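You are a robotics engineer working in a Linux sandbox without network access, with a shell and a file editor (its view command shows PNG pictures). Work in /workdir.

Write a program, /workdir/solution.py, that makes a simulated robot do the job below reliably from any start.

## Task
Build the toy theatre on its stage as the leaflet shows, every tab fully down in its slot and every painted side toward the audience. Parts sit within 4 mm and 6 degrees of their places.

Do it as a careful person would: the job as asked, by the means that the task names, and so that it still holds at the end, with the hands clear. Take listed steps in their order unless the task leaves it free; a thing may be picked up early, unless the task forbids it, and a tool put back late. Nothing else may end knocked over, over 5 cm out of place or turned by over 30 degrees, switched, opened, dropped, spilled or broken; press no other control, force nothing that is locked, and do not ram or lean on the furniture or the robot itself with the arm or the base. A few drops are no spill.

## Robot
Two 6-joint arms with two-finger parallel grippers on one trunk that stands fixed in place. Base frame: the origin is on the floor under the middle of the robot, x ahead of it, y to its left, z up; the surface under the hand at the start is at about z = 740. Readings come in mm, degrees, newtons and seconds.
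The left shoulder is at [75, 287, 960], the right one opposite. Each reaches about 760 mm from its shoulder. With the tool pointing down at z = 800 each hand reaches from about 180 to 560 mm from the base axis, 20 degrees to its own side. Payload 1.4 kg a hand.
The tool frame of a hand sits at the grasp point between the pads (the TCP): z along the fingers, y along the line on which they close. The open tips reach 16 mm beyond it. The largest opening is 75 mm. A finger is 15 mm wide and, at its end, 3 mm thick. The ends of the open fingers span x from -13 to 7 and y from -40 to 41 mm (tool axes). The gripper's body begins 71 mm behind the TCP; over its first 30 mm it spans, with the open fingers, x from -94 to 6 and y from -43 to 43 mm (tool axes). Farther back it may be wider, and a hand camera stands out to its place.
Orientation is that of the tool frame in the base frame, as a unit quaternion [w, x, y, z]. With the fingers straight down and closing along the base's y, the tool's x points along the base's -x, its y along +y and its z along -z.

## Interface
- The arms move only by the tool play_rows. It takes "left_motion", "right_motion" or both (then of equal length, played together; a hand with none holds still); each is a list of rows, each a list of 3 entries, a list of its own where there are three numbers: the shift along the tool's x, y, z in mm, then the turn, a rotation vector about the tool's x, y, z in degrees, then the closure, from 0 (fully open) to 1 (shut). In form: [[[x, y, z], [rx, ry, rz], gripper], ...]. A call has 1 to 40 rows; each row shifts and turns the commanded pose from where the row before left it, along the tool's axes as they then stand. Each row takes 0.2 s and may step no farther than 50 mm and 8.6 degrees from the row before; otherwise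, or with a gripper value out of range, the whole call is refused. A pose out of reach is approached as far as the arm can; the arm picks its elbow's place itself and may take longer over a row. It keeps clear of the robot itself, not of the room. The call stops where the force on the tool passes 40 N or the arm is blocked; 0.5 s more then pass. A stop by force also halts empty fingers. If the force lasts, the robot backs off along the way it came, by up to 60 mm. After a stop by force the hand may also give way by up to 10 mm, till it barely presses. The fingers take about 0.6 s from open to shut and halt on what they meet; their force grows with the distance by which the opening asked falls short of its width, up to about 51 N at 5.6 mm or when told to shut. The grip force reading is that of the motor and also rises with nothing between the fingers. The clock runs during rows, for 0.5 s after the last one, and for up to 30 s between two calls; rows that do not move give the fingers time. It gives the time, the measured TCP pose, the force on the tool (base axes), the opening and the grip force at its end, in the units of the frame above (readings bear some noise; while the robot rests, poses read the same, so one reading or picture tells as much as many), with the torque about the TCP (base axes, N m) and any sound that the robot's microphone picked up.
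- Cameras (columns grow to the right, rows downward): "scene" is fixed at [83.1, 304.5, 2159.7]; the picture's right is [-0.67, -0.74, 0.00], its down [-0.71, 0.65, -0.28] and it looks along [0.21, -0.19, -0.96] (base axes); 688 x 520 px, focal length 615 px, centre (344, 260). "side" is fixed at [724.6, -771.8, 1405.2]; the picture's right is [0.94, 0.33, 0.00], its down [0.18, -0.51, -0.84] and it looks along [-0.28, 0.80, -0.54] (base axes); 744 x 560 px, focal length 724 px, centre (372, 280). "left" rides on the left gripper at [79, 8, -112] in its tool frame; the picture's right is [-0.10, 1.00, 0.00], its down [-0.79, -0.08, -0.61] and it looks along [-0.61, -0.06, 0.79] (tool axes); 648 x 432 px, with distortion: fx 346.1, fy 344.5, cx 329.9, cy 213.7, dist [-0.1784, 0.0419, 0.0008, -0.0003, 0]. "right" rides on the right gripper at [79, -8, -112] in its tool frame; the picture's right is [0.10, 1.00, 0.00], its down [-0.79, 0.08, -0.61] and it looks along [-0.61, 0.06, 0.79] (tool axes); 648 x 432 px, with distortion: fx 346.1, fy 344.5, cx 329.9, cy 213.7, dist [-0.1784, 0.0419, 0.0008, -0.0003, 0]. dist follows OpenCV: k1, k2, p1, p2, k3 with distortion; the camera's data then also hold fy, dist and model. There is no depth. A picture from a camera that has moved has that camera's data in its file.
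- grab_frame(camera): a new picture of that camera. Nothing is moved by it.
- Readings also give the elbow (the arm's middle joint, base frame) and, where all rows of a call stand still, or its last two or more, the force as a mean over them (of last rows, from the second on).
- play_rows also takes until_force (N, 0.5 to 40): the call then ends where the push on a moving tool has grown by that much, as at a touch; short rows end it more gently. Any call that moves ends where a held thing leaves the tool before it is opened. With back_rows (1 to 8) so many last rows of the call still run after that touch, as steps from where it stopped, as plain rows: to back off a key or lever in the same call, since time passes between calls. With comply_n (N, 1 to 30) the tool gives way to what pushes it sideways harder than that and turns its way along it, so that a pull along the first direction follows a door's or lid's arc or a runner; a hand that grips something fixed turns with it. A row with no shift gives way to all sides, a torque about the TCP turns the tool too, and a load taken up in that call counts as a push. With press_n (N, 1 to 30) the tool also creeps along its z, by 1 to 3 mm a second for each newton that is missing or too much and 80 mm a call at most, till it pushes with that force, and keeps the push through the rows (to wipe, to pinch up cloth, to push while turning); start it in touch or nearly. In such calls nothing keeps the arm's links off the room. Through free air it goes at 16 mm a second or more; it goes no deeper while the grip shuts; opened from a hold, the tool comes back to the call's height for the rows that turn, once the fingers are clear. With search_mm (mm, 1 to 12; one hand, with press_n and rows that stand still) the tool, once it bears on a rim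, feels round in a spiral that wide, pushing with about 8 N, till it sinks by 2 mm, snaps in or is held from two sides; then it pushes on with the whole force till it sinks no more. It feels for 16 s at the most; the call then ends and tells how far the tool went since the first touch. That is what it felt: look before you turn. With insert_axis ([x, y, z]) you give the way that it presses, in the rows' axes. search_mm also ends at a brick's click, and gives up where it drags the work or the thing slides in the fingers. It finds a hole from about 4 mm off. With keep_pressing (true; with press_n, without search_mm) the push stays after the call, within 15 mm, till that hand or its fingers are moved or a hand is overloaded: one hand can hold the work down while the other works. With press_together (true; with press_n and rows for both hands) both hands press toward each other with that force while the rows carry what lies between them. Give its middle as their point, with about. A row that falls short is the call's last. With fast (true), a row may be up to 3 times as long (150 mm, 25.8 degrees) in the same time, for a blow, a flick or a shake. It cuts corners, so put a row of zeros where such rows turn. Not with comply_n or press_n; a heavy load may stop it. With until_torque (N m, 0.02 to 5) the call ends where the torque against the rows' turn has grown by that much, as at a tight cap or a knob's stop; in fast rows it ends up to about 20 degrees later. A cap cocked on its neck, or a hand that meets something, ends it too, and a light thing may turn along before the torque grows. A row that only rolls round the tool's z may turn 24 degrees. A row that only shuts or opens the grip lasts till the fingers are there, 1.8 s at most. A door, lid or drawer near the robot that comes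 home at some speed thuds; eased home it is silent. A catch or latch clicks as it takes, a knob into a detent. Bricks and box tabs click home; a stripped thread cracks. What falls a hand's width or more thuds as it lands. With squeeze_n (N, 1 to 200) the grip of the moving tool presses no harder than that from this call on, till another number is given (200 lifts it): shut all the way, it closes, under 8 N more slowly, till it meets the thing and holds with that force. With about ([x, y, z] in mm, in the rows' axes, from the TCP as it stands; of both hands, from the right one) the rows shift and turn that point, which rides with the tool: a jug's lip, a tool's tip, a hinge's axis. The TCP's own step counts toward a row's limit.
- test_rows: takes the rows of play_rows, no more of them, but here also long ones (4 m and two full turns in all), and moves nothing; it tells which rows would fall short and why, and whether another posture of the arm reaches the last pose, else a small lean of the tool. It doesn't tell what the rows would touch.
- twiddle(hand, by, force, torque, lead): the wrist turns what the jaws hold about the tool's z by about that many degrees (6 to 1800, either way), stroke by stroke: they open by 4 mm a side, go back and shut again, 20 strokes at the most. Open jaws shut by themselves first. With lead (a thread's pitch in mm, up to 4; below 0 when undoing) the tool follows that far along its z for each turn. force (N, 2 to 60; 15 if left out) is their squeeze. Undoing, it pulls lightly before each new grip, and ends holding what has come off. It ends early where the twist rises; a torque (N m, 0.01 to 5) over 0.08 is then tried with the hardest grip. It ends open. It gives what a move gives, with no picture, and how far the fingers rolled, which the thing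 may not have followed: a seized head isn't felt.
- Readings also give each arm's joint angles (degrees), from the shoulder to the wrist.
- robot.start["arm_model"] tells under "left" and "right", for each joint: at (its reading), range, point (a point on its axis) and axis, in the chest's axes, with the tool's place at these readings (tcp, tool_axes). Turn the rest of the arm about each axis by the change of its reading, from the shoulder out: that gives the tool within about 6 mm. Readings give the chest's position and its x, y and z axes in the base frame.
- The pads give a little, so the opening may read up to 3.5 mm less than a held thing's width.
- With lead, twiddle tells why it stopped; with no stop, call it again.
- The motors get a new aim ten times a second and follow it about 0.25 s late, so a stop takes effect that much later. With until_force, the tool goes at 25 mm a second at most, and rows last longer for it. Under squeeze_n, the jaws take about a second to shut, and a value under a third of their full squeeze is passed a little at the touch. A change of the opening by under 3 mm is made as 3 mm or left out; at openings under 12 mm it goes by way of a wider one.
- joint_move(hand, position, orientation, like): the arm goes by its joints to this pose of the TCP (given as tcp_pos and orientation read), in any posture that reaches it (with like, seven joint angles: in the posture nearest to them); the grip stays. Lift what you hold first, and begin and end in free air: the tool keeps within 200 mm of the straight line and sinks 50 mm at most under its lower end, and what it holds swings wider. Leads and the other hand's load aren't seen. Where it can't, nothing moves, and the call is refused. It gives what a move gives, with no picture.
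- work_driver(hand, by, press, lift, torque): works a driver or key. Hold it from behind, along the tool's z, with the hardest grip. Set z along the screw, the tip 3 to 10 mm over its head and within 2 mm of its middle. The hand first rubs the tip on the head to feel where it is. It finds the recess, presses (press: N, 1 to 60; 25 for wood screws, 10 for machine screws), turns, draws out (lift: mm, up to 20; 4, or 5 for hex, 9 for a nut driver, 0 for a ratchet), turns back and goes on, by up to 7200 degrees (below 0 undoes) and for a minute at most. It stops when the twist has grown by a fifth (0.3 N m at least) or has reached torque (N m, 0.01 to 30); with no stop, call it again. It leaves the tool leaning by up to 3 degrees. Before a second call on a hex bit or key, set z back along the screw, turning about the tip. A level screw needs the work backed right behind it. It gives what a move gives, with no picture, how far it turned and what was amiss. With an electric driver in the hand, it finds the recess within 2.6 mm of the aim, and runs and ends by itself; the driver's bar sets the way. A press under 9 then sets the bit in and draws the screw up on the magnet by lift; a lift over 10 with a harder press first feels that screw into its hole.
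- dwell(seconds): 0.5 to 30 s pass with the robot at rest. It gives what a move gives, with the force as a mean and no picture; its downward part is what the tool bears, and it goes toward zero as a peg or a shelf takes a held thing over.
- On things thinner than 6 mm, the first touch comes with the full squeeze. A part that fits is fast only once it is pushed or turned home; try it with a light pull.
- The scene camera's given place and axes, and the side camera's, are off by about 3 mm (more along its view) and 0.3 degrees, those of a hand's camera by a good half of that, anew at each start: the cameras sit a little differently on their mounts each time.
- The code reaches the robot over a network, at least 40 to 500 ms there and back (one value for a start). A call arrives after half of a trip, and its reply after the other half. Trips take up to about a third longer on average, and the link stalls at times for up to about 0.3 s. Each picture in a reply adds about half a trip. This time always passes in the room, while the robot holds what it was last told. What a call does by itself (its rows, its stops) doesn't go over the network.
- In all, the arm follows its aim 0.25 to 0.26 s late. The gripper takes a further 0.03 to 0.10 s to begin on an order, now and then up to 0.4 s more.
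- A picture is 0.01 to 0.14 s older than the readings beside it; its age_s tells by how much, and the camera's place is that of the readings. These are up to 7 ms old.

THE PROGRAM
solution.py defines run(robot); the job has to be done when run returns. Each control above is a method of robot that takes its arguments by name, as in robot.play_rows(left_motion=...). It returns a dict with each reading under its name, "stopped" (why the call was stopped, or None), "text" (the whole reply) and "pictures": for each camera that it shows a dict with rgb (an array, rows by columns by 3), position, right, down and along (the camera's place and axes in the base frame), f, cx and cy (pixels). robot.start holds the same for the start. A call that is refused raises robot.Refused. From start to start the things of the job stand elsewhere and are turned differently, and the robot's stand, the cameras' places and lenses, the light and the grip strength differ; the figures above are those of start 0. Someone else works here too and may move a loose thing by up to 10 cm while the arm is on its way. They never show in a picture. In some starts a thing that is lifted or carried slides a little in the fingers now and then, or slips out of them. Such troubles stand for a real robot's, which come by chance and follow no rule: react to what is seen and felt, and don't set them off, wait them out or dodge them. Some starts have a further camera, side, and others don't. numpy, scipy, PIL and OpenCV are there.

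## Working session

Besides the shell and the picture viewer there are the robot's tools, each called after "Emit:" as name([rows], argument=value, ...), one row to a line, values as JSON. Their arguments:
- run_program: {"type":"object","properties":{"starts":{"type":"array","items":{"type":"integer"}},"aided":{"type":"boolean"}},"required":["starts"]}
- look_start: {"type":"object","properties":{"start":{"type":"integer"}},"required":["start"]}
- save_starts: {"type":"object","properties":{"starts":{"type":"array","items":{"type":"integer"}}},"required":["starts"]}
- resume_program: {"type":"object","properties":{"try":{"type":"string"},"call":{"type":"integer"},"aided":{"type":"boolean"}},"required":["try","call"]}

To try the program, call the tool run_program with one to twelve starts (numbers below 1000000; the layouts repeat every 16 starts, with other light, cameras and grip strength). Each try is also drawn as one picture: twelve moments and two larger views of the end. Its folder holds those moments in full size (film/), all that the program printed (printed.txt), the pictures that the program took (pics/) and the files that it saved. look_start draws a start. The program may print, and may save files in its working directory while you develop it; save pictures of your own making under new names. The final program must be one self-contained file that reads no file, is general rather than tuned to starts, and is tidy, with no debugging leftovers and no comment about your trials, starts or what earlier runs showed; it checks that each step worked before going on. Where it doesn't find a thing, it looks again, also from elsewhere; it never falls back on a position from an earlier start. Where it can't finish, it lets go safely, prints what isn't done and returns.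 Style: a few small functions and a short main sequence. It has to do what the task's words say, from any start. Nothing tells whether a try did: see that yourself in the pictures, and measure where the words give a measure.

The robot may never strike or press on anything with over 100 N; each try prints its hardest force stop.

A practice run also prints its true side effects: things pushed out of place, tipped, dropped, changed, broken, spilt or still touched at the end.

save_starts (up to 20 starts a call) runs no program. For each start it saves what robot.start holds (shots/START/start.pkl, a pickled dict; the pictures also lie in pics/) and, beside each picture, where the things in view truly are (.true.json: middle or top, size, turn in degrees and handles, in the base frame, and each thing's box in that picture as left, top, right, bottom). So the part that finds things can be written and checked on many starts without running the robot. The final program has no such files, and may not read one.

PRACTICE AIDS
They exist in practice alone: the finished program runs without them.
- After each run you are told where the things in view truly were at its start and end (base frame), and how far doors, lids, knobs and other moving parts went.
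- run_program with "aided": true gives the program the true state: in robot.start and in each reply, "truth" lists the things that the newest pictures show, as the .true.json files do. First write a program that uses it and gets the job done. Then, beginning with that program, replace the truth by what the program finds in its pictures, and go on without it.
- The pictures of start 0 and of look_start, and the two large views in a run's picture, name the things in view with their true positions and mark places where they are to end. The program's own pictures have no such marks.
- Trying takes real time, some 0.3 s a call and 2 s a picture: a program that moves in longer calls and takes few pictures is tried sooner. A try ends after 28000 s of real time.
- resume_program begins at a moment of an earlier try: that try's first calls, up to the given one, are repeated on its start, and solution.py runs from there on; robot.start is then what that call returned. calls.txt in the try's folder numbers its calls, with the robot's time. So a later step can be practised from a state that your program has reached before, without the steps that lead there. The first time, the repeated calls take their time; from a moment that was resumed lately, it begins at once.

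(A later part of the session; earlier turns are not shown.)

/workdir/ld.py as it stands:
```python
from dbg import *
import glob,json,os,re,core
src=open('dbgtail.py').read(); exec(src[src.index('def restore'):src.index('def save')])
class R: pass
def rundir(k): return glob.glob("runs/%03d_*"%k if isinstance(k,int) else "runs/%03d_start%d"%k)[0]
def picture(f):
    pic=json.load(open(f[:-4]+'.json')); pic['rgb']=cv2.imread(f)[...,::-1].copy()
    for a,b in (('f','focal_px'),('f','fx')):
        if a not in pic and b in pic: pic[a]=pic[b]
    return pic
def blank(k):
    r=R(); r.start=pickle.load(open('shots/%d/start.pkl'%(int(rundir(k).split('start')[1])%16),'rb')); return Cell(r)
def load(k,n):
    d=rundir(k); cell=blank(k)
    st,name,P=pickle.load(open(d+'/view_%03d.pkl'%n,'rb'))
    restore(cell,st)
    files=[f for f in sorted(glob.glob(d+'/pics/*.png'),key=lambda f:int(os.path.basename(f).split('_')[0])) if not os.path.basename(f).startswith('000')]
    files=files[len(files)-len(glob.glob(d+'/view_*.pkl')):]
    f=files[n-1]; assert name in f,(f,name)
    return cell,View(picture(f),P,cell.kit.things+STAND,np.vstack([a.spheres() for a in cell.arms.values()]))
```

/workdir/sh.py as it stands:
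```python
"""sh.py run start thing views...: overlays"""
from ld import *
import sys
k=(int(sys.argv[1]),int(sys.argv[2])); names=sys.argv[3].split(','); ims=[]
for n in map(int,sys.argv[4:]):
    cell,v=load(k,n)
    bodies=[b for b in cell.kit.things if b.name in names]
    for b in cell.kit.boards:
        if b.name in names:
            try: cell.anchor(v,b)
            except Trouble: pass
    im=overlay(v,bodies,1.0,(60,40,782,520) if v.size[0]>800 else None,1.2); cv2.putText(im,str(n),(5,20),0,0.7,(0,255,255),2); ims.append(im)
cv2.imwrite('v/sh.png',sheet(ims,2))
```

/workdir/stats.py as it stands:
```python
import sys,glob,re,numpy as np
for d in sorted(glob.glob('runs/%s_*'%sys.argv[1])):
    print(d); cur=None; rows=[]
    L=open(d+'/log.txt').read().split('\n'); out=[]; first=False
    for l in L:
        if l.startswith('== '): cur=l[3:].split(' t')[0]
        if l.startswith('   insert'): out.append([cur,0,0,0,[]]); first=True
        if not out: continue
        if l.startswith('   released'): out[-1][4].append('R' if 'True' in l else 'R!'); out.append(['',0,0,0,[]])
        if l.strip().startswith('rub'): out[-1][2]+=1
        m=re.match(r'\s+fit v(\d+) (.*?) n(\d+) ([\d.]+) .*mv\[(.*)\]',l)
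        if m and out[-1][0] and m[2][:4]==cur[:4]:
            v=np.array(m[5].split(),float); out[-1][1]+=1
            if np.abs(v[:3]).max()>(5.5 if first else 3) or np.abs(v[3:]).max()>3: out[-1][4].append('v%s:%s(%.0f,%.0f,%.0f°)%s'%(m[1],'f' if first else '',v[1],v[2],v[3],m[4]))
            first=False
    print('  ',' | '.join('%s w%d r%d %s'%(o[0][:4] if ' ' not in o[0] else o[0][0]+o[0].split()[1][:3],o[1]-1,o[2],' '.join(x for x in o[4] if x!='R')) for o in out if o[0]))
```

View /workdir/v/sh.png

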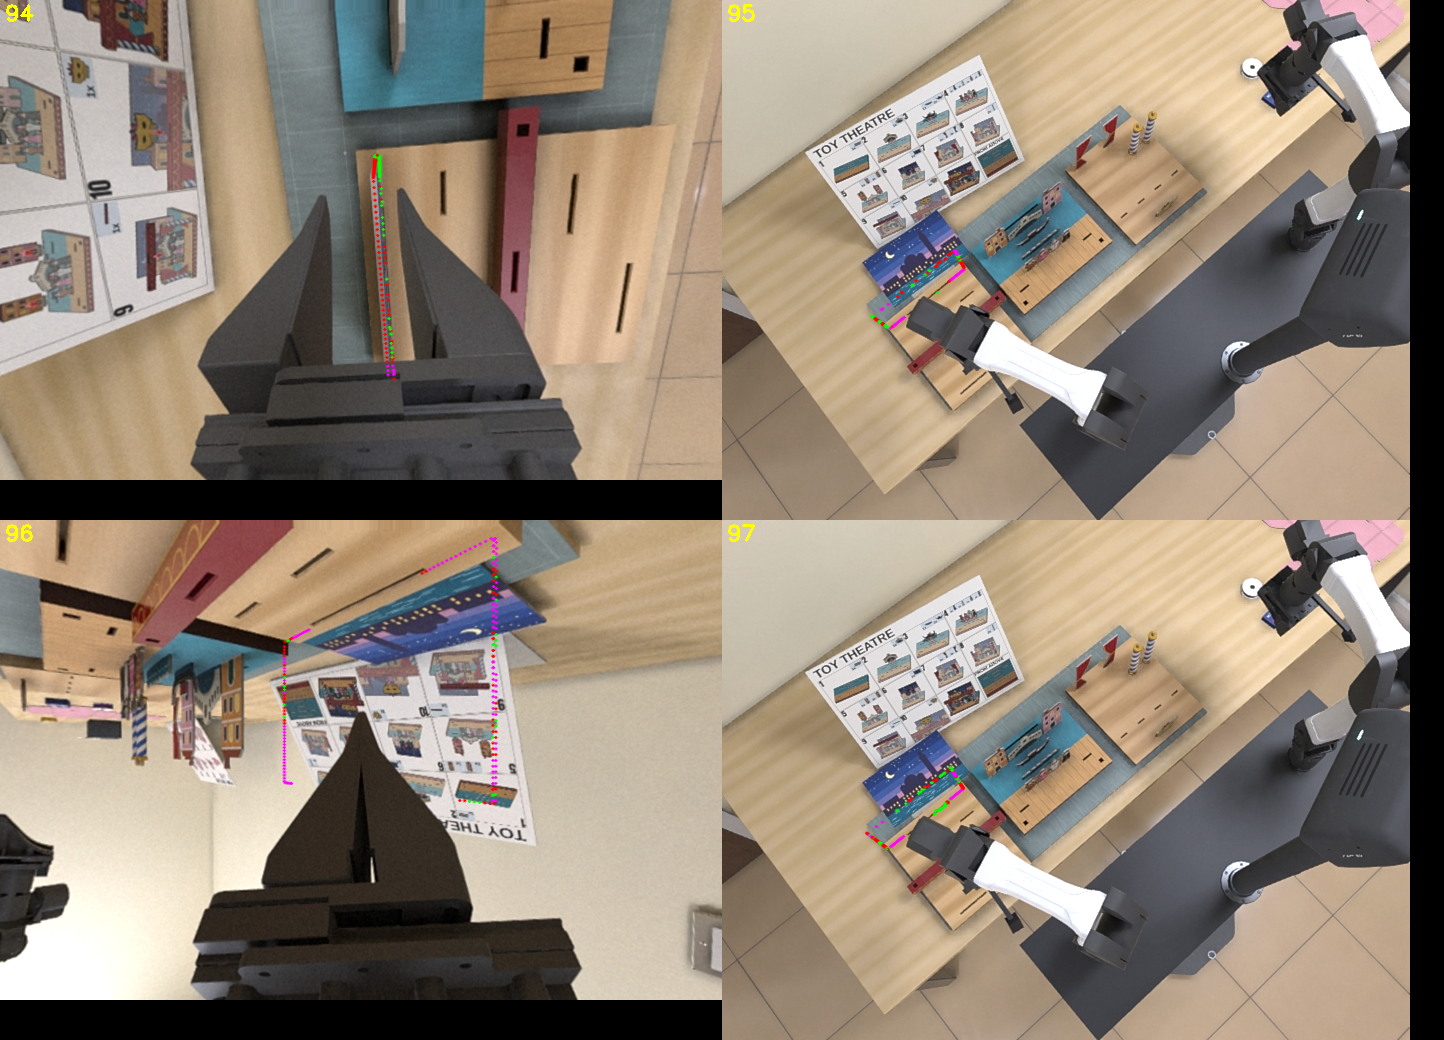

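```bash
cd /workdir; for s in 140 130 138; do echo "--- $s"; sed -n '/== push stage/,$p' runs/037_start$s/log.txt | grep -v -E "rack|grip 2|look again" | uniq | cut -c1-110 | head -75; done
```

```text
--- 140
== push stage t1965 c667 p157 r2351
       loc v158 stage n95 0.84 at[-94.9   3.1   0.4  -0.3   0.1   0.8]
       shove 59 t2016 c692 p158 r2401 [52.1  0.9 -1.2]
       loc v159 stage n92 0.79 at[-49.8   0.1   1.8  -0.3   0.1   1.3]
       loc v160 stage n94 0.81 at[-49.7   0.5   1.4  -0.2   0.1   1.4]
       shove 31 t2037 c709 p160 r2430 [24.3  2.5 -5. ]
       loc v161 stage n90 0.78 at[-31.   -0.4   1.7  -0.2   0.1   1.4]
       shove 59 t2083 c735 p162 r2463 [54.8 -0.6  1.2]
       shove 59 t2110 c759 p164 r2489 [54.8 -0.2  1. ]
       shove 59 t2156 c785 p166 r2517 [53.1 -0.2  0.6]
       shove 57 t2181 c809 p168 r2534 [48.2 -1.7 -0.3]
== straighten t2182 c811 p169 r2536
       post 0.62
       loc v170 stage n97 0.81 at[-29.9   0.   -1.6   0.   -0.2   1.2]
     fit v170 backdrop n100 0.68 mv[-1.9 -0.7 -0.1  0.3  2.7 -0.8]
       grip 4.5 3.8
       post 0.45
       loc v172 stage n81 0.69 at[-29.3   1.7  -0.1   0.2  -0.1   1.2]
     fit v172 backdrop n86 0.75 mv[ 0.4  1.2 -0.1  0.1 -1.4  0.7]
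       loc v173 stage n87 0.71 at[-29.7   1.4  -0.    0.2  -0.1   1.2]
     fit v173 backdrop n103 0.79 mv[-0.1  0.9  2.1  0.9 -0.7  0.6]
       loc v174 stage n86 0.71 at[-30.1   1.1  -0.1   0.2  -0.1   1.2]
     fit v174 backdrop n84 0.79 mv[-0.4  0.6  0.9  0.3  0.6  0.9]
       loc v175 stage n82 0.71 at[-30.3   1.2  -0.3   0.2  -0.    1.3]
     fit v175 backdrop n96 0.72 mv[-0.1  0.4  5.5  1.9 -3.   0.7]
   !TROUBLE a place is out of reach t2248 c828 p175 r2622 ['attempt', 'straighten', 'stand_up', 'settle', 'nee
   !TROUBLE a place is out of reach t2253 c830 p175 r2629 ['stand_up', 'leave', 'glide', 'line', 'need']
straighten backdrop: a place is out of reach
       loc v176 stage n168 0.84 at[-29.3   1.3  -0.4  -0.    0.    1.4]
== straighten t2291 c835 p176 r2657
       post 0.44
       loc v177 stage n168 0.85 at[-31.3   0.1  -2.8   0.1   0.1   1.1]
     fit v177 backdrop n61 0.53 mv[-0.   2.9  6.1 -9.1 -1.9 -0.1]
       grip 4.5 3.8
       post 0.60
       loc v179 stage n124 0.83 at[-30.9   3.3  -1.5   0.1   0.2   1.3]
     fit v179 backdrop n121 0.91 mv[ 0.3  0.8  0.2 -0.1 -0.   0. ]
       post 0.53
       loc v180 stage n102 0.77 at[-30.9  -0.5  -1.5  -0.3  -0.2   1. ]
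     fit v180 backdrop n135 0.79 mv[ 0.4 -0.7 -0.7  0.4  3.3  0.1]
       grip 4.5 3.8
       post 0.34
       loc v182 stage n77 0.78 at[-29.9   0.9  -0.4  -0.2   0.5   1.4]
     fit v182 backdrop n74 0.79 mv[0.7 0.9 0.5 0.2 0.  0. ]
       post 0.45
       loc v183 stage n96 0.77 at[-29.7  -1.   -1.6  -0.1  -0.2   1.1]
     fit v183 backdrop n128 0.92 mv[-0.4 -0.2 -0.  -0.1  3.2  0. ]
       grip 4.5 3.8
       post 0.61
       loc v185 stage n119 0.82 at[-29.5   0.1  -0.8   0.1   0.1   1.3]
     fit v185 backdrop n65 0.83 mv[ 0.2  1.6 -0.5 -0.1  0.1  0.5]
       post 0.51
       loc v186 stage n177 0.88 at[-31.7   0.4  -2.5   0.1   0.2   1.1]
     fit v186 backdrop n78 0.72 mv[-0.2 -0.4 -0.1  1.2 -1.3  0.4]
   straightened [-0.1  1.2 -0.6  1.1 -1.2  0.8]
       loc v187 stage n165 0.87 at[-29.3   1.4  -0.4  -0.    0.    1.4]
The theatre is built.
done t2520 c887 p187 r2851
--- 130
== push stage t2239 c730 p185 r2563
       shove 59 t2298 c755 p186 r2596 [53.9  0.8  0.4]
       shove 27 t2321 c771 p188 r2613 [17.6  0.3 -1.1]
       shove 52 t2373 c797 p190 r2644 [49.7  0.5  2.1]
== straighten t2375 c799 p191 r2646
       post 0.46
       loc v192 stage n91 0.81 at[-37.6   0.6  -1.1   0.3   0.1  -0. ]
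     fit v192 backdrop n106 0.76 mv[ 0.2 -0.8  0.1 -0.1  0.3  0. ]
       loc v193 stage n258 0.81 at[-33.4   2.4   0.8   0.3   0.   -0.1]
       grip 4.5 4.0
       post 0.62
       loc v194 stage n125 0.83 at[-34.8   0.1  -1.3  -0.   -0.1   0. ]
     fit v194 backdrop n106 0.73 mv[ 0.1  0.2  0.3 -0.   0.9 -0. ]
       loc v195 stage n107 0.80 at[-34.5   0.3  -1.3  -0.1  -0.1  -0. ]
     fit v195 backdrop n121 0.81 mv[ 2.   0.1 -0.2  0.2 -1.1  1.1]
       loc v196 stage n131 0.85 at[-34.2   0.3  -1.2  -0.   -0.1   0. ]
     fit v196 backdrop n120 0.78 mv[ 0.1  0.1  0.9 -0.6 -0.8  0.2]
       post 0.60
       loc v197 stage n79 0.69 at[-36.5   0.   -1.8  -0.    0.3  -0.2]
     fit v197 backdrop n134 0.85 mv[-1.2 -0.9 -0.8  0.4  0.2 -0.5]
   straightened [ 1.  -0.6  0.2  0.  -0.9  0.7]
       loc v198 stage n303 0.86 at[-34.2   1.5   0.3   0.   -0.   -0. ]
The theatre is built.
done t2508 c828 p198 r2765
--- 138
== push stage t2020 c654 p158 r2373
       loc v159 stage n96 0.83 at[-85.5   1.7   1.9  -0.7   0.2   0.3]
       shove 59 t2089 c680 p159 r2440 [47.7  0.2 -1.8]
       loc v160 stage n91 0.83 at[-44.6  -3.4   2.8  -0.6   0.2  -0.1]
       loc v161 stage n91 0.81 at[-44.9  -3.6   1.5  -0.5   0.2  -0.2]
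       shove 23 t2110 c695 p161 r2464 [ 7.1  1.9 -5.4]
       loc v162 stage n90 0.76 at[-44.4  -4.4   2.4  -0.6   0.1  -0.2]
       loc v163 stage n94 0.83 at[-43.9  -2.6   1.5  -0.6   0.2  -0.1]
       shove 23 t2132 c710 p163 r2487 [ 6.9  3.6 -4.9]
       loc v164 stage n99 0.80 at[-44.1  -3.7   2.5  -0.6   0.1  -0.2]
       loc v165 stage n89 0.81 at[-43.8  -2.8   1.9  -0.5   0.1  -0.1]
       shove 22 t2156 c725 p165 r2510 [ 6.3  3.7 -4.8]
       loc v166 stage n90 0.79 at[-44.   -3.8   2.6  -0.6   0.2  -0.2]
       loc v167 stage n92 0.83 at[-43.6  -2.7   1.3  -0.6   0.2  -0.1]
       shove 22 t2179 c740 p167 r2532 [ 7.5  4.1 -4.4]
       loc v168 stage n99 0.81 at[-44.   -3.7   2.5  -0.6   0.2  -0.2]
   !TROUBLE the stage is not back in its place t2180 c742 p168 r2534 ['run', 'main', 'run', 'attempt', 'push_b
push_back stage: the stage is not back in its place
       loc v169 stage n196 0.87 at[-40.2  -2.3  -0.3  -0.    0.   -0.1]
== push stage t2197 c745 p169 r2543
       shove 59 t2229 c767 p170 r2561 [54.8  0.9  0.7]
       shove 56 t2260 c791 p172 r2585 [52.1  0.5 -0. ]
       shove 59 t2310 c817 p174 r2617 [54.4  0.4  0.3]
       shove 40 t2332 c837 p176 r2632 [36.6  0.3  0.6]
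== straighten t2334 c839 p177 r2634
       post 0.64
       loc v178 stage n134 0.84 at[-43.1  -4.1  -0.3  -0.1   0.1  -0.4]
     fit v178 backdrop n112 0.71 mv[ 0.5  0.1  0.  -0.1  2.7  0.1]
       loc v179 stage n266 0.84 at[-44.2  -4.7  -0.5  -0.2   0.2  -0.4]
       grip 4.5 3.9
       post 0.33
       loc v180 stage n87 0.79 at[-42.6   0.4   1.2   0.2   0.1  -0.1]
     fit v180 backdrop n82 0.76 mv[ 0.  -0.1 -1.   0.1  0.1 -0.1]
       post 0.47
       loc v181 stage n95 0.82 at[-44.   -4.   -0.9   0.1   0.3  -0.3]
     fit v181 backdrop n105 0.85 mv[ 0.1 -0.9  0.6  0.  -1.4 -0.1]
       loc v182 stage n272 0.88 at[-44.2  -5.    0.2   0.2   0.3  -0.5]
       grip 4.5 3.9
       post 0.60
       loc v183 stage n77 0.86 at[-43.1  -3.8   1.   -0.5   0.9   0.2]
     fit v183 backdrop n82 0.83 mv[ 1.   0.4  0.4  0.5 -0.8  0.2]
       post 0.54
       loc v184 stage n133 0.81 at[-42.9  -4.4   0.4  -0.7  -0.2  -0.4]
     fit v184 backdrop n107 0.70 mv[-0.2 -1.1 -1.8  0.1  3.2 -0.2]
       loc v185 stage n200 0.64 at[-45.   -5.5  -2.8  -0.7   0.7   0. ]
       grip 4.5 3.9
       post 0.67
       loc v186 stage n109 0.84 at[-42.2  -4.5   0.1  -0.2   0.6  -0.1]
     fit v186 backdrop n81 1.00 mv[ 0.1  0.3 -0.2 -0.1 -0.3  0.1]
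       post 0.00
       loc v187 stage n223 0.87 at[-43.3  -1.7  -1.    0.2   0.2  -0.3]
     fit v187 backdrop n54 0.76 mv[-0.2 -0.7 -0.2  0.5 -0.3  0.3]
   straightened [-0.1 -0.3 -0.4  0.4 -0.6  0.3]
       loc v188 stage n200 0.87 at[-39.7  -2.4  -3.3  -0.    0.   -0.1]
The theatre is built.
done t2596 c896 p188 r2862
```

```bash
cd /workdir; echo 133; sed -n '/== crest/,$p' runs/037_start133/log.txt | grep -E "fit|released" | cut -c1-110; echo 143; grep -B14 -A22 "does not come to lie" runs/037_start143/log.txt | cut -c1-110 | head -50; echo 128;  grep -B6 -A10 "TROUBLE the fingers have" runs/037_start128/log.txt | cut -c1-110; python3 stats.py 037 | cut -c1-420
```

```text
133
     fit v154 beam n373 0.81 mv[ 0.4  1.6  4.7  0.2 -0.   0.2]
     fit v154 crest n88 0.75 mv[-0.3  4.7  4.  -2.   0.1 -0.2]
     fit v156 beam n388 0.85 mv[-0.2  0.3  0.2  0.3 -0.   0.3]
     fit v156 crest n89 0.76 mv[-0.2  0.   0.5  1.2  0.1 -0.2]
     fit v158 beam n382 0.82 mv[ 0.2 -0.3 -0.2 -0.1 -0.  -0.1]
     fit v158 crest n101 0.81 mv[-0.  -0.1 -0.4 -0.2 -0.  -0.2]
     fit v160 beam n532 0.82 mv[ 0.5 -0.3 -0.6 -0.4 -0.  -0.4]
     fit v160 crest n126 0.72 mv[-1.   1.5  0.6 -0.3  1.6  0.4]
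   released crest True [-1.   1.5  0.6 -0.3  1.6  0.4]
     fit v161 backdrop n123 0.79 mv[-0.  -0.2 -0.   0.3 -0.  -0.2]
143
     fit v122 beam n341 0.88 mv[ 1.1  7.1  0.2 -0.4  0.3 -0.1]
     fit v122 beam n248 0.74 mv[-1.8 -7.5  0.9  0.3 -0.  -0.2]
     fit v122 beam n210 0.54 mv[ 5.1 -0.4 -2.4  1.2 -0.8  1.1]
     fit v122 beam n271 0.73 mv[ 1.2 -7.7  1.7 -0.6 -1.5 -0. ]
     fit v122 beam n231 0.73 mv[-2.1  7.4 -1.3  0.   0.   0.4]
     fit v122 beam n296 0.87 mv[ 1.6 -6.9 -0.6 -0.1 -0.7  0.3]
     fit v122 beam n270 0.81 mv[ 0.6  7.5 -1.7 -0.6  1.4  0. ]
     fit v122 beam n217 0.61 mv[-1.  -7.7 -1.5  0.5  0.1  0.4]
beam t1483 c428 p122 r1689 [-154.9   -0.9  -22.    -0.     0.    -0.1]
== beam t1483 c428 p122 r1690
   pick beam t1483 c428 p122 r1693 left cost 8.2 pinch(-0,19) z=(-0.13,-0.17,-0.98) open 42
     fit v123 beam n207 0.73 mv[-3.  -6.8 -7.5  0.1  3.1  0. ]
     fit v124 beam n203 0.72 mv[ -0.7 -12.7  -9.2  -0.7   4.5   0.3]
     fit v125 beam n210 0.73 mv[ -2.1 -10.2 -14.5  -0.7   3.3  -0. ]
   !TROUBLE the hand does not come to lie over it t1510 c434 p125 r1711 ['set_part', 'carry', 'pick', 'grasp',
set_beam beam: the hand does not come to lie over it
       loc v126 stage n277 0.90 at[ 0.1  0.  -0.1 -0.   0.  -0. ]
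       loc v126 left rack n454 0.93 at[-1.5 -0.3  0.   0.  -0.   0.1]
       loc v126 right rack n317 1.00 at[-1.1  0.1 -0.1  0.  -0.  -0.1]
       spot [-156.   -8.  -22.    0.    0.   -0.]
       loc v127 stage n277 0.90 at[ 0.1  0.  -0.1 -0.   0.  -0. ]
       loc v127 left rack n457 0.93 at[-1.5 -0.3  0.   0.   0.   0.1]
       loc v127 right rack n318 1.00 at[-1.1  0.1 -0.1  0.  -0.  -0.1]
       spot [-156.    0.  -22.    0.    0.   -0.]
       post 0.06
       post 0.91
     fit v128 beam n247 0.82 mv[ 4.   0.9  3.9 -0.  -0.7 -0.6]
     fit v128 beam n246 0.77 mv[-4.3 -1.2  4.   0.4  1.  -0.3]
   !TROUBLE the beam is not seen where it should be t1564 c445 p128 r1757 ['inspect_beam', 'read_beam', 'locat
   !find failed v128 beam
     fit v128 beam n187 0.62 mv[ 4.3  0.5  4.4 -1.9  0.6  1.7]
     fit v128 beam n220 0.77 mv[-3.9  1.5 -4.1  0.5 -0.9  0.3]
     fit v128 beam n222 0.84 mv[ 3.7 -0.7 -3.8  0.1  0.5  0.7]
     fit v128 beam n195 0.75 mv[ 4.4 -1.  -4.3 -1.7 -0.  -1.5]
     fit v128 beam n173 0.51 mv[-3.7 -0.6 -3.9  1.1 -1.1 -0.5]
beam t1564 c445 p128 r1766 [-152.     0.9  -22.    -0.    -0.    -0.6]
== beam t1564 c445 p128 r1767
   pick beam t1564 c445 p128 r1769 left cost 7.3 pinch(-0,19) z=(-0.09,-0.34,-0.94) open 42
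128
   released wave True [ 0.7  2.1 -1.6  0.7 -1.2 -0. ]
== pull stage t561 c197 p45 r618
   pick beam t561 c197 p45 r623 left cost 6.7 pinch(0,17) z=(0.00,-0.17,-0.98) open 50
     fit v46 beam n293 0.92 mv[-0.9  5.3  3.2 -0.3 -1.  -0.3]
       grip 0 0.0
       grip 50.0 50.0
   !TROUBLE the fingers have missed it t608 c208 p46 r650 ['attempt', 'pull_near', 'park_beam', 'pick', 'grasp
pull_near wave: the fingers have missed it
       loc v47 stage n426 0.99 at[-0.  -0.   0.2 -0.   0.  -0. ]
       loc v47 left rack n215 0.95 at[-66.6  -0.3   0.   -0.   -0.    0.3]
       loc v47 right rack n233 0.79 at[-29.3  -1.2  -0.5  -0.1  -0.    0.8]
       spot [-132.  -16.  -22.    0.   -0.    0.]
== pull stage t620 c211 p47 r664
   pick beam t620 c211 p47 r671 left cost 7.0 pinch(0,17) z=(0.00,-0.17,-0.98) open 42
     fit v48 beam n277 0.90 mv[-0.5  7.6  3.4 -0.3 -1.6 -0.6]
       grip 0 21.6
       grip 42.0 41.6
runs/037_start128
   brid w2 r1 v25:f(1,-6,3°)0.88 | gond w3 r0  | wave w2 r0  | harl w2 r1  | lady w2 r2 v62:(0,-0,5°)0.77 v64:(2,0,3°)0.79 | clow w2 r0  | doct w2 r0  | phou w1 r0 v81:f(-7,-4,-2°)0.86 v83:(-8,-5,-4°)0.83 | phou w4 r0 R! | phou w2 r2  | ohou w2 r1  | back w0 r0 v111:f(-3,-11,-0°)0.95 | back w-1 r0  | back w-1 r0  | back w-1 r0  | back w-1 r0 
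runs/037_start129
   brid w3 r0  | gond w3 r0  | wave w3 r0  | harl w2 r0  | lady w2 r0  | clow w2 r0  | doct w2 r0  | phou w2 r2 v79:(0,-0,1°)0.73 | ohou w2 r0  | back w3 r1 v89:f(-5,-9,0°)0.89 v95:(1,0,0°)0.95 | lcur w2 r1  | rcur w2 r0  | lcol w2 r0  | rcol w2 r0  | beam w2 r0 v131:f(-23,-2,-1°)0.83 | cres w2 r0 
runs/037_start130
   brid w2 r0  | gond w2 r2  | wave w4 r1  | harl w5 r1  | lady w2 r0  | clow w2 r1  | doct w2 r1  | phou w7 r9  | ohou w10 r8  | back w2 r1 v132:(1,-0,-0°)0.93 | lcur w3 r1  | rcur w2 r0  | lcol w3 r1  | rcol w3 r0  | beam w2 r0  | cres w2 r0 
runs/037_start131
   brid w2 r0  | gond w2 r1  | wave w2 r0  | harl w2 r0  | lady w2 r1  | clow w2 r0  | doct w2 r1  | phou w2 r1  | ohou w2 r0  | back w2 r1 v88:(-0,0,0°)0.92 | lcur w2 r2  | rcur w2 r0  | lcol w5 r0 v105:f(-3,10,-1°)0.64 v107:(-9,-5,-1°)0.68 v109:(9,5,1°)0.61 | rcol w2 r0  | beam w5 r0  | cres w2 r0 
runs/037_start133
   brid w2 r1  | gond w2 r2  | wave w2 r1  | harl w3 r1  | lady w4 r4 v52:f(3,-0,4°)0.77 | clow w2 r0  | doct w3 r0  | phou w3 r3  | ohou w4 r4  | back w4 r0  | lcur w3 r0 v116:(3,-0,2°)0.76 R! | rcur w2 r0 v120:f(1,-6,-1°)0.82 | lcol w2 r0  | rcol w2 r0  | beam w2 r0  | cres w3 r0 
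runs/037_start134
   brid w2 r1  | gond w2 r1  | wave w3 r0  | harl w2 r0  | lady w2 r1 v52:f(1,-1,5°)0.82 v56:(1,0,3°)0.83 | clow w3 r0  | doct w2 r1  | phou w2 r2  | ohou w3 r1  | back w2 r0  | lcur w2 r0  | rcur w2 r0  | lcol w3 r1  | rcol w3 r0  | beam w2 r0  | cres w2 r0 
runs/037_start135
   brid w3 r1  | gond w2 r0  | wave w2 r0  | harl w2 r0  | lady w2 r0  | clow w4 r1 v63:f(-0,1,-5°)0.57 v67:(-0,0,8°)0.66 | doct w2 r0  | phou w2 r0  | ohou w3 r0  | back w2 r1  | lcur w3 r0 v110:(3,0,1°)0.79 R! | lcur w4 r0  | rcur w2 r0  | lcol w2 r2 v132:f(-0,8,-0°)0.76 | rcol w2 r0  | beam w2 r0 v155:f(12,-1,-1°)0.87 | cres w2 r0 
runs/037_start136
   brid w2 r0 v26:(1,-6,1°)0.81 | gond w2 r2  | wave w2 r0  | harl w2 r1  | lady w2 r2 v57:f(0,-0,4°)0.82 | clow w2 r0  | doct w2 r1  | phou w3 r2  | ohou w3 r1  | back w0 r0 v96:f(4,12,0°)0.57
runs/037_start138
   brid w2 r0 v25:f(-1,-6,-1°)0.88 | gond w2 r2  | wave w2 r0  | harl w3 r4  | lady w3 r0  | clow w3 r2 v69:(-0,-0,3°)0.67 v73:(2,-1,7°)0.73 R! | doct w2 r0  | phou w2 r1  | ohou w3 r0  | back w4 r0 v102:(-0,2,0°)0.83 v108:(2,1,1°)0.86 R! | lcur w2 r0  | rcur w2 r0  | lcol w2 r0  | rcol w3 r1  | beam w2 r0 v146:f(-6,-2,1°)0.81 | cres w2 r0 
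runs/037_start139
   brid w2 r1  | gond w2 r1  | wave w2 r0  | harl w2 r1  | lady w2 r1  | clow w4 r1  | doct w3 r0 v70:f(1,1,7°)0.75 v72:(0,2,-6°)0.79 v74:(-0,-2,5°)0.74 | phou w2 r0  | ohou w2 r0 v90:(-0,-1,-0°)0.71 | back w2 r0  | lcur w11 r16  | lcur w2 r0 v129:(-1,-1,-0°)0.89 | rcur w2 r0  | lcol w2 r0 v139:f(-3,10,-1°)0.70 | rcol w2 r0  | beam w2 r0  | cres w2 r0 
runs/037_start140
   brid w4 r0  | gond w2 r0  | wave w2 r0  | harl w2 r0  | lady w2 r0  | clow w3 r2 v69:(-0,0,4°)0.58 v71:(1,-0,-4°)0.57 | doct w3 r0  | phou w2 r0 v89:(-0,0,0°)0.79 | ohou w2 r0 v96:(0,-0,0°)0.79 | back w3 r2  | lcur w-1 r0  | lcur w3 r2  | rcur w2 r0  | lcol w2 r0 v127:f(-0,8,-0°)0.62 | rcol w2 r0  | beam w2 r0  | cres w2 r0 
runs/037_start143
   brid w2 r0  | gond w2 r0  | wave w2 r0  | harl w2 r0  | lady w2 r1  | clow w2 r1  | doct w2 r0  | phou w2 r0  | ohou w2 r0  | back w2 r1  | lcur w2 r0  | rcur w2 r0  | lcol w2 r0  | rcol w3 r0  | beam w4 r0  | cres w3 r0 
```

```bash
cd /workdir; python3 sh.py 37 128 beam 46 47 48 49; cp v/sh.png v/a.png; python3 sh.py 37 143 beam 122 123 125 129; cp v/sh.png v/b.png; grep -E "beam t|spot" runs/037_start128/log.txt | head -8; sed -n '197,210p' runs/037_start128/calls.txt
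```

```text
       spot [-152.    8.  -22.    0.   -0.    0.]
beam t162 c45 p18 r188 [-153.3   -0.9  -22.     0.    -0.     0.5]
       spot [-152.    0.  -22.    0.   -0.   -3.]
       spot [-152.    8.  -22.    0.   -0.    0.]
   pick beam t561 c197 p45 r623 left cost 6.7 pinch(0,17) z=(0.00,-0.17,-0.98) open 50
       spot [-132.  -16.  -22.    0.   -0.    0.]
   pick beam t620 c211 p47 r671 left cost 7.0 pinch(0,17) z=(0.00,-0.17,-0.98) open 42
       spot [-88. 288.  -5.   0.  -0.  -3.]
197 561.3 s grab_frame
198 578.0 s play_rows
199 585.9 s play_rows
200 594.9 s play_rows
201 598.6 s play_rows
202 598.7 s grab_frame
203 600.2 s play_rows
204 602.2 s play_rows
205 603.9 s play_rows
206 604.9 s play_rows
207 606.4 s play_rows
208 608.4 s play_rows
209 617.5 s play_rows
210 620.5 s play_rows
```

View /workdir/v/a.png

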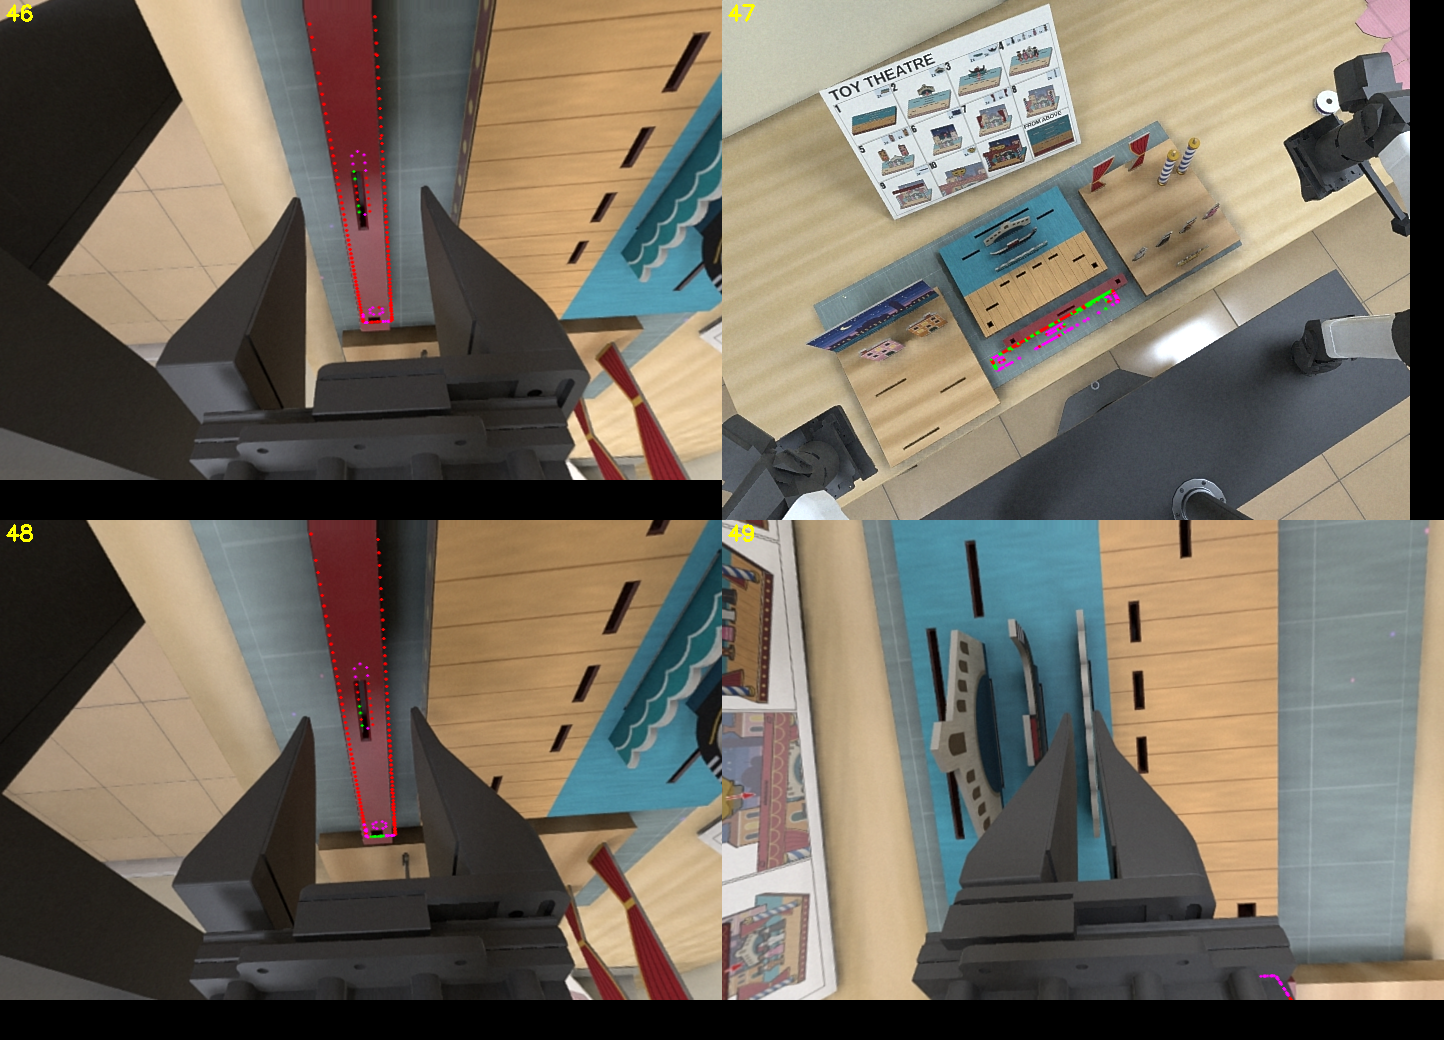

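View /workdir/v/b.png

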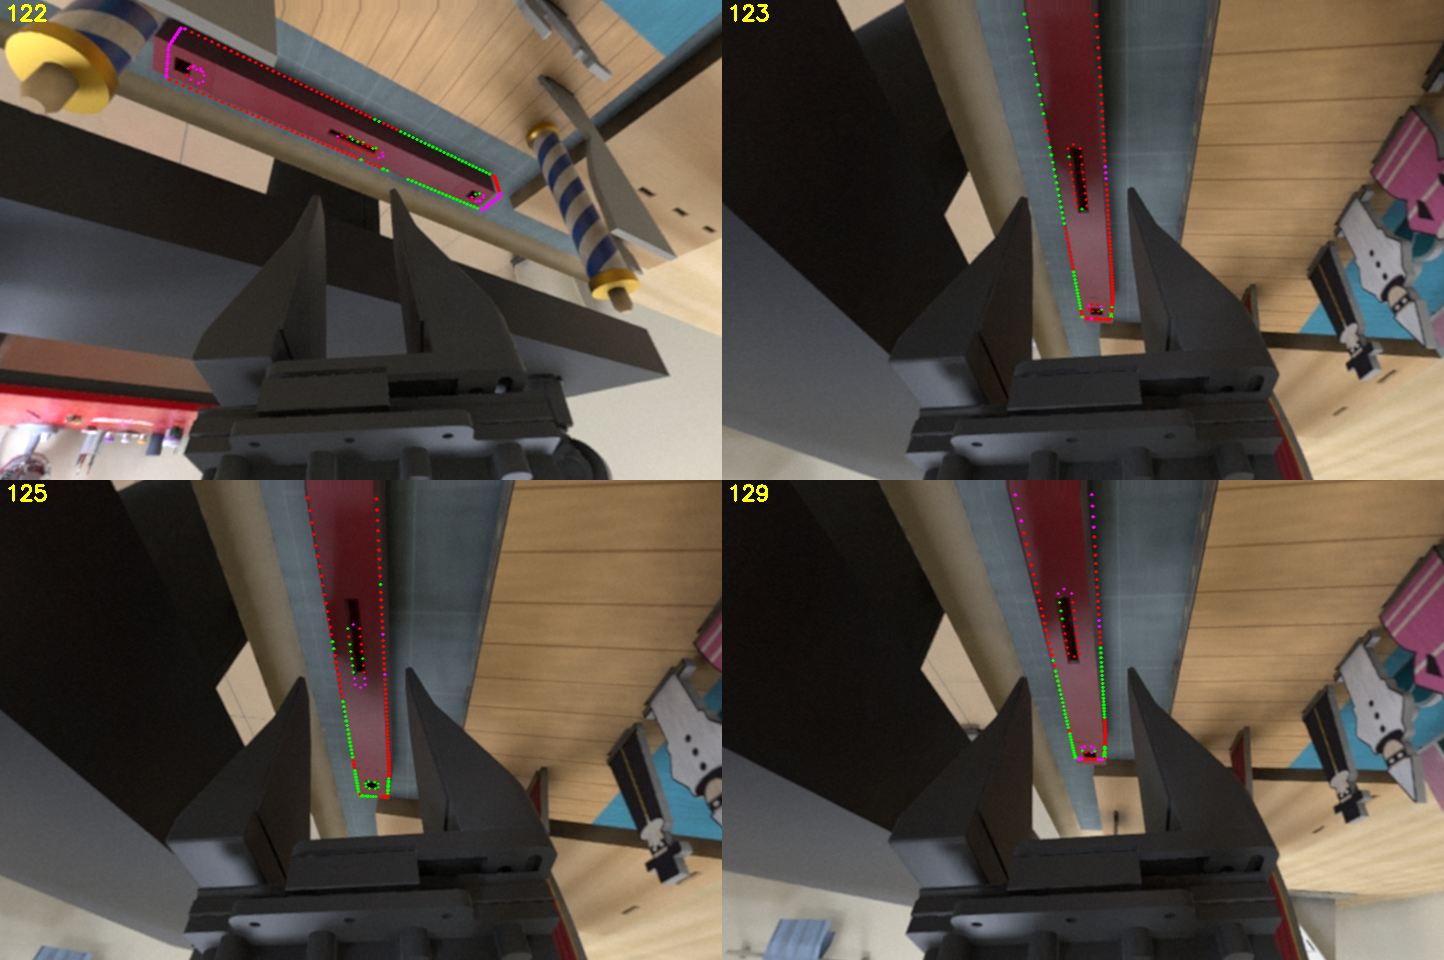

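```bash
cd /workdir; ls; ls src; wc -l src/*.py core.py; cat build.sh; cat ed1.py
```

```text
S.pkl
b2_0.pkl
b2_1.pkl
b3_0.pkl
b3_1.pkl
b4_0.pkl
b4_1.pkl
bench
bench0.py
bench1.py
bench2.py
bench3.py
bench4.py
build.sh
cal13.pkl
cam13.pkl
core.py
dbg.py
dbgtail.py
e1.py
e10.py
e11.py
e12.py
e13.py
e14.py
e15.py
e16.py
e17.py
e2.py
e3.py
e9.py
ed1.py
faces.pkl
faces2.pkl
facing.py
fake.py
geo.py
kin.py
layouts.txt
ld.py
lib0.py
lib1.py
mc.py
mc_a.txt
mc_b.txt
mk.py
pics
rect.pkl
runs
sh.py
shots
solution.py
src
src_ctx10a
src_ctx3
src_ctx5a
src_ctx6a
src_ctx7a
src_ctx8a
src_ctx8b
src_ctx9a
src_ctx9b
start0
stats.py
t1.py
t10.py
t11.py
t12.py
t13.py
t14.py
t15.py
t16.py
t17.py
t18.py
t19.py
t2.py
t20.py
t21.py
t22.py
t23.py
t24.py
t25.py
t26.py
t27.py
t28.py
t28b.py
t29.py
t3.py
t30.py
t31.py
t4.py
t40.py
t41.py
t42.py
t43.py
t5.py
t50.py
t51.py
t52.py
t53.py
t54.py
t55.py
t56.py
t57.py
t58.py
t59.py
t6.py
t60.py
t61.py
t62.py
t63.py
t64.py
t65.py
t66.py
t67.py
t68.py
t69.py
t7.py
t70.py
t71.py
t72.py
t73.py
t74.py
t75.py
t76.py
t77.py
t78.py
t79.py
t8.py
t80.py
t81.py
t82.py
t83.py
t84.py
t85.py
t86.py
t87.py
t88.py
t89.py
t9.py
t90.py
t91.py
t92.py
t93.py
tail.py
tail0.py
tail1.py
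tail2.py
tail3.py
tail4.py
track.py
v
views13.pkl
vis.py
zoom.py
zoom2.py
a_geo.py
b_world.py
c_vision.py
d_kin.py
e_arm.py
f_cell.py
g_survey.py
h_plan.py
i_work.py
j_move.py
k_main.py
    70 src/a_geo.py
   228 src/b_world.py
   203 src/c_vision.py
    86 src/d_kin.py
   136 src/e_arm.py
   162 src/f_cell.py
   178 src/g_survey.py
   151 src/h_plan.py
   218 src/i_work.py
   258 src/j_move.py
    91 src/k_main.py
  1781 core.py
  3562 total
#!/bin/sh
# usage: build.sh tail.py
cat src/[a-y]_*.py > core.py
[ -n "$1" ] && cat core.py "$1" > solution.py
exit 0
def rep(f,a,b,n=1):
    s=open('src/'+f).read(); assert s.count(a)>=1,(f,a); assert n==0 or s.count(a)==n,(f,a,s.count(a)); open('src/'+f,'w').write(s.replace(a,b))
def between(f,a,b,new):
    s=open('src/'+f).read(); i=s.index(a); j=s.index(b,i) if b else len(s); open('src/'+f,'w').write(s[:i]+new+s[j:])
```

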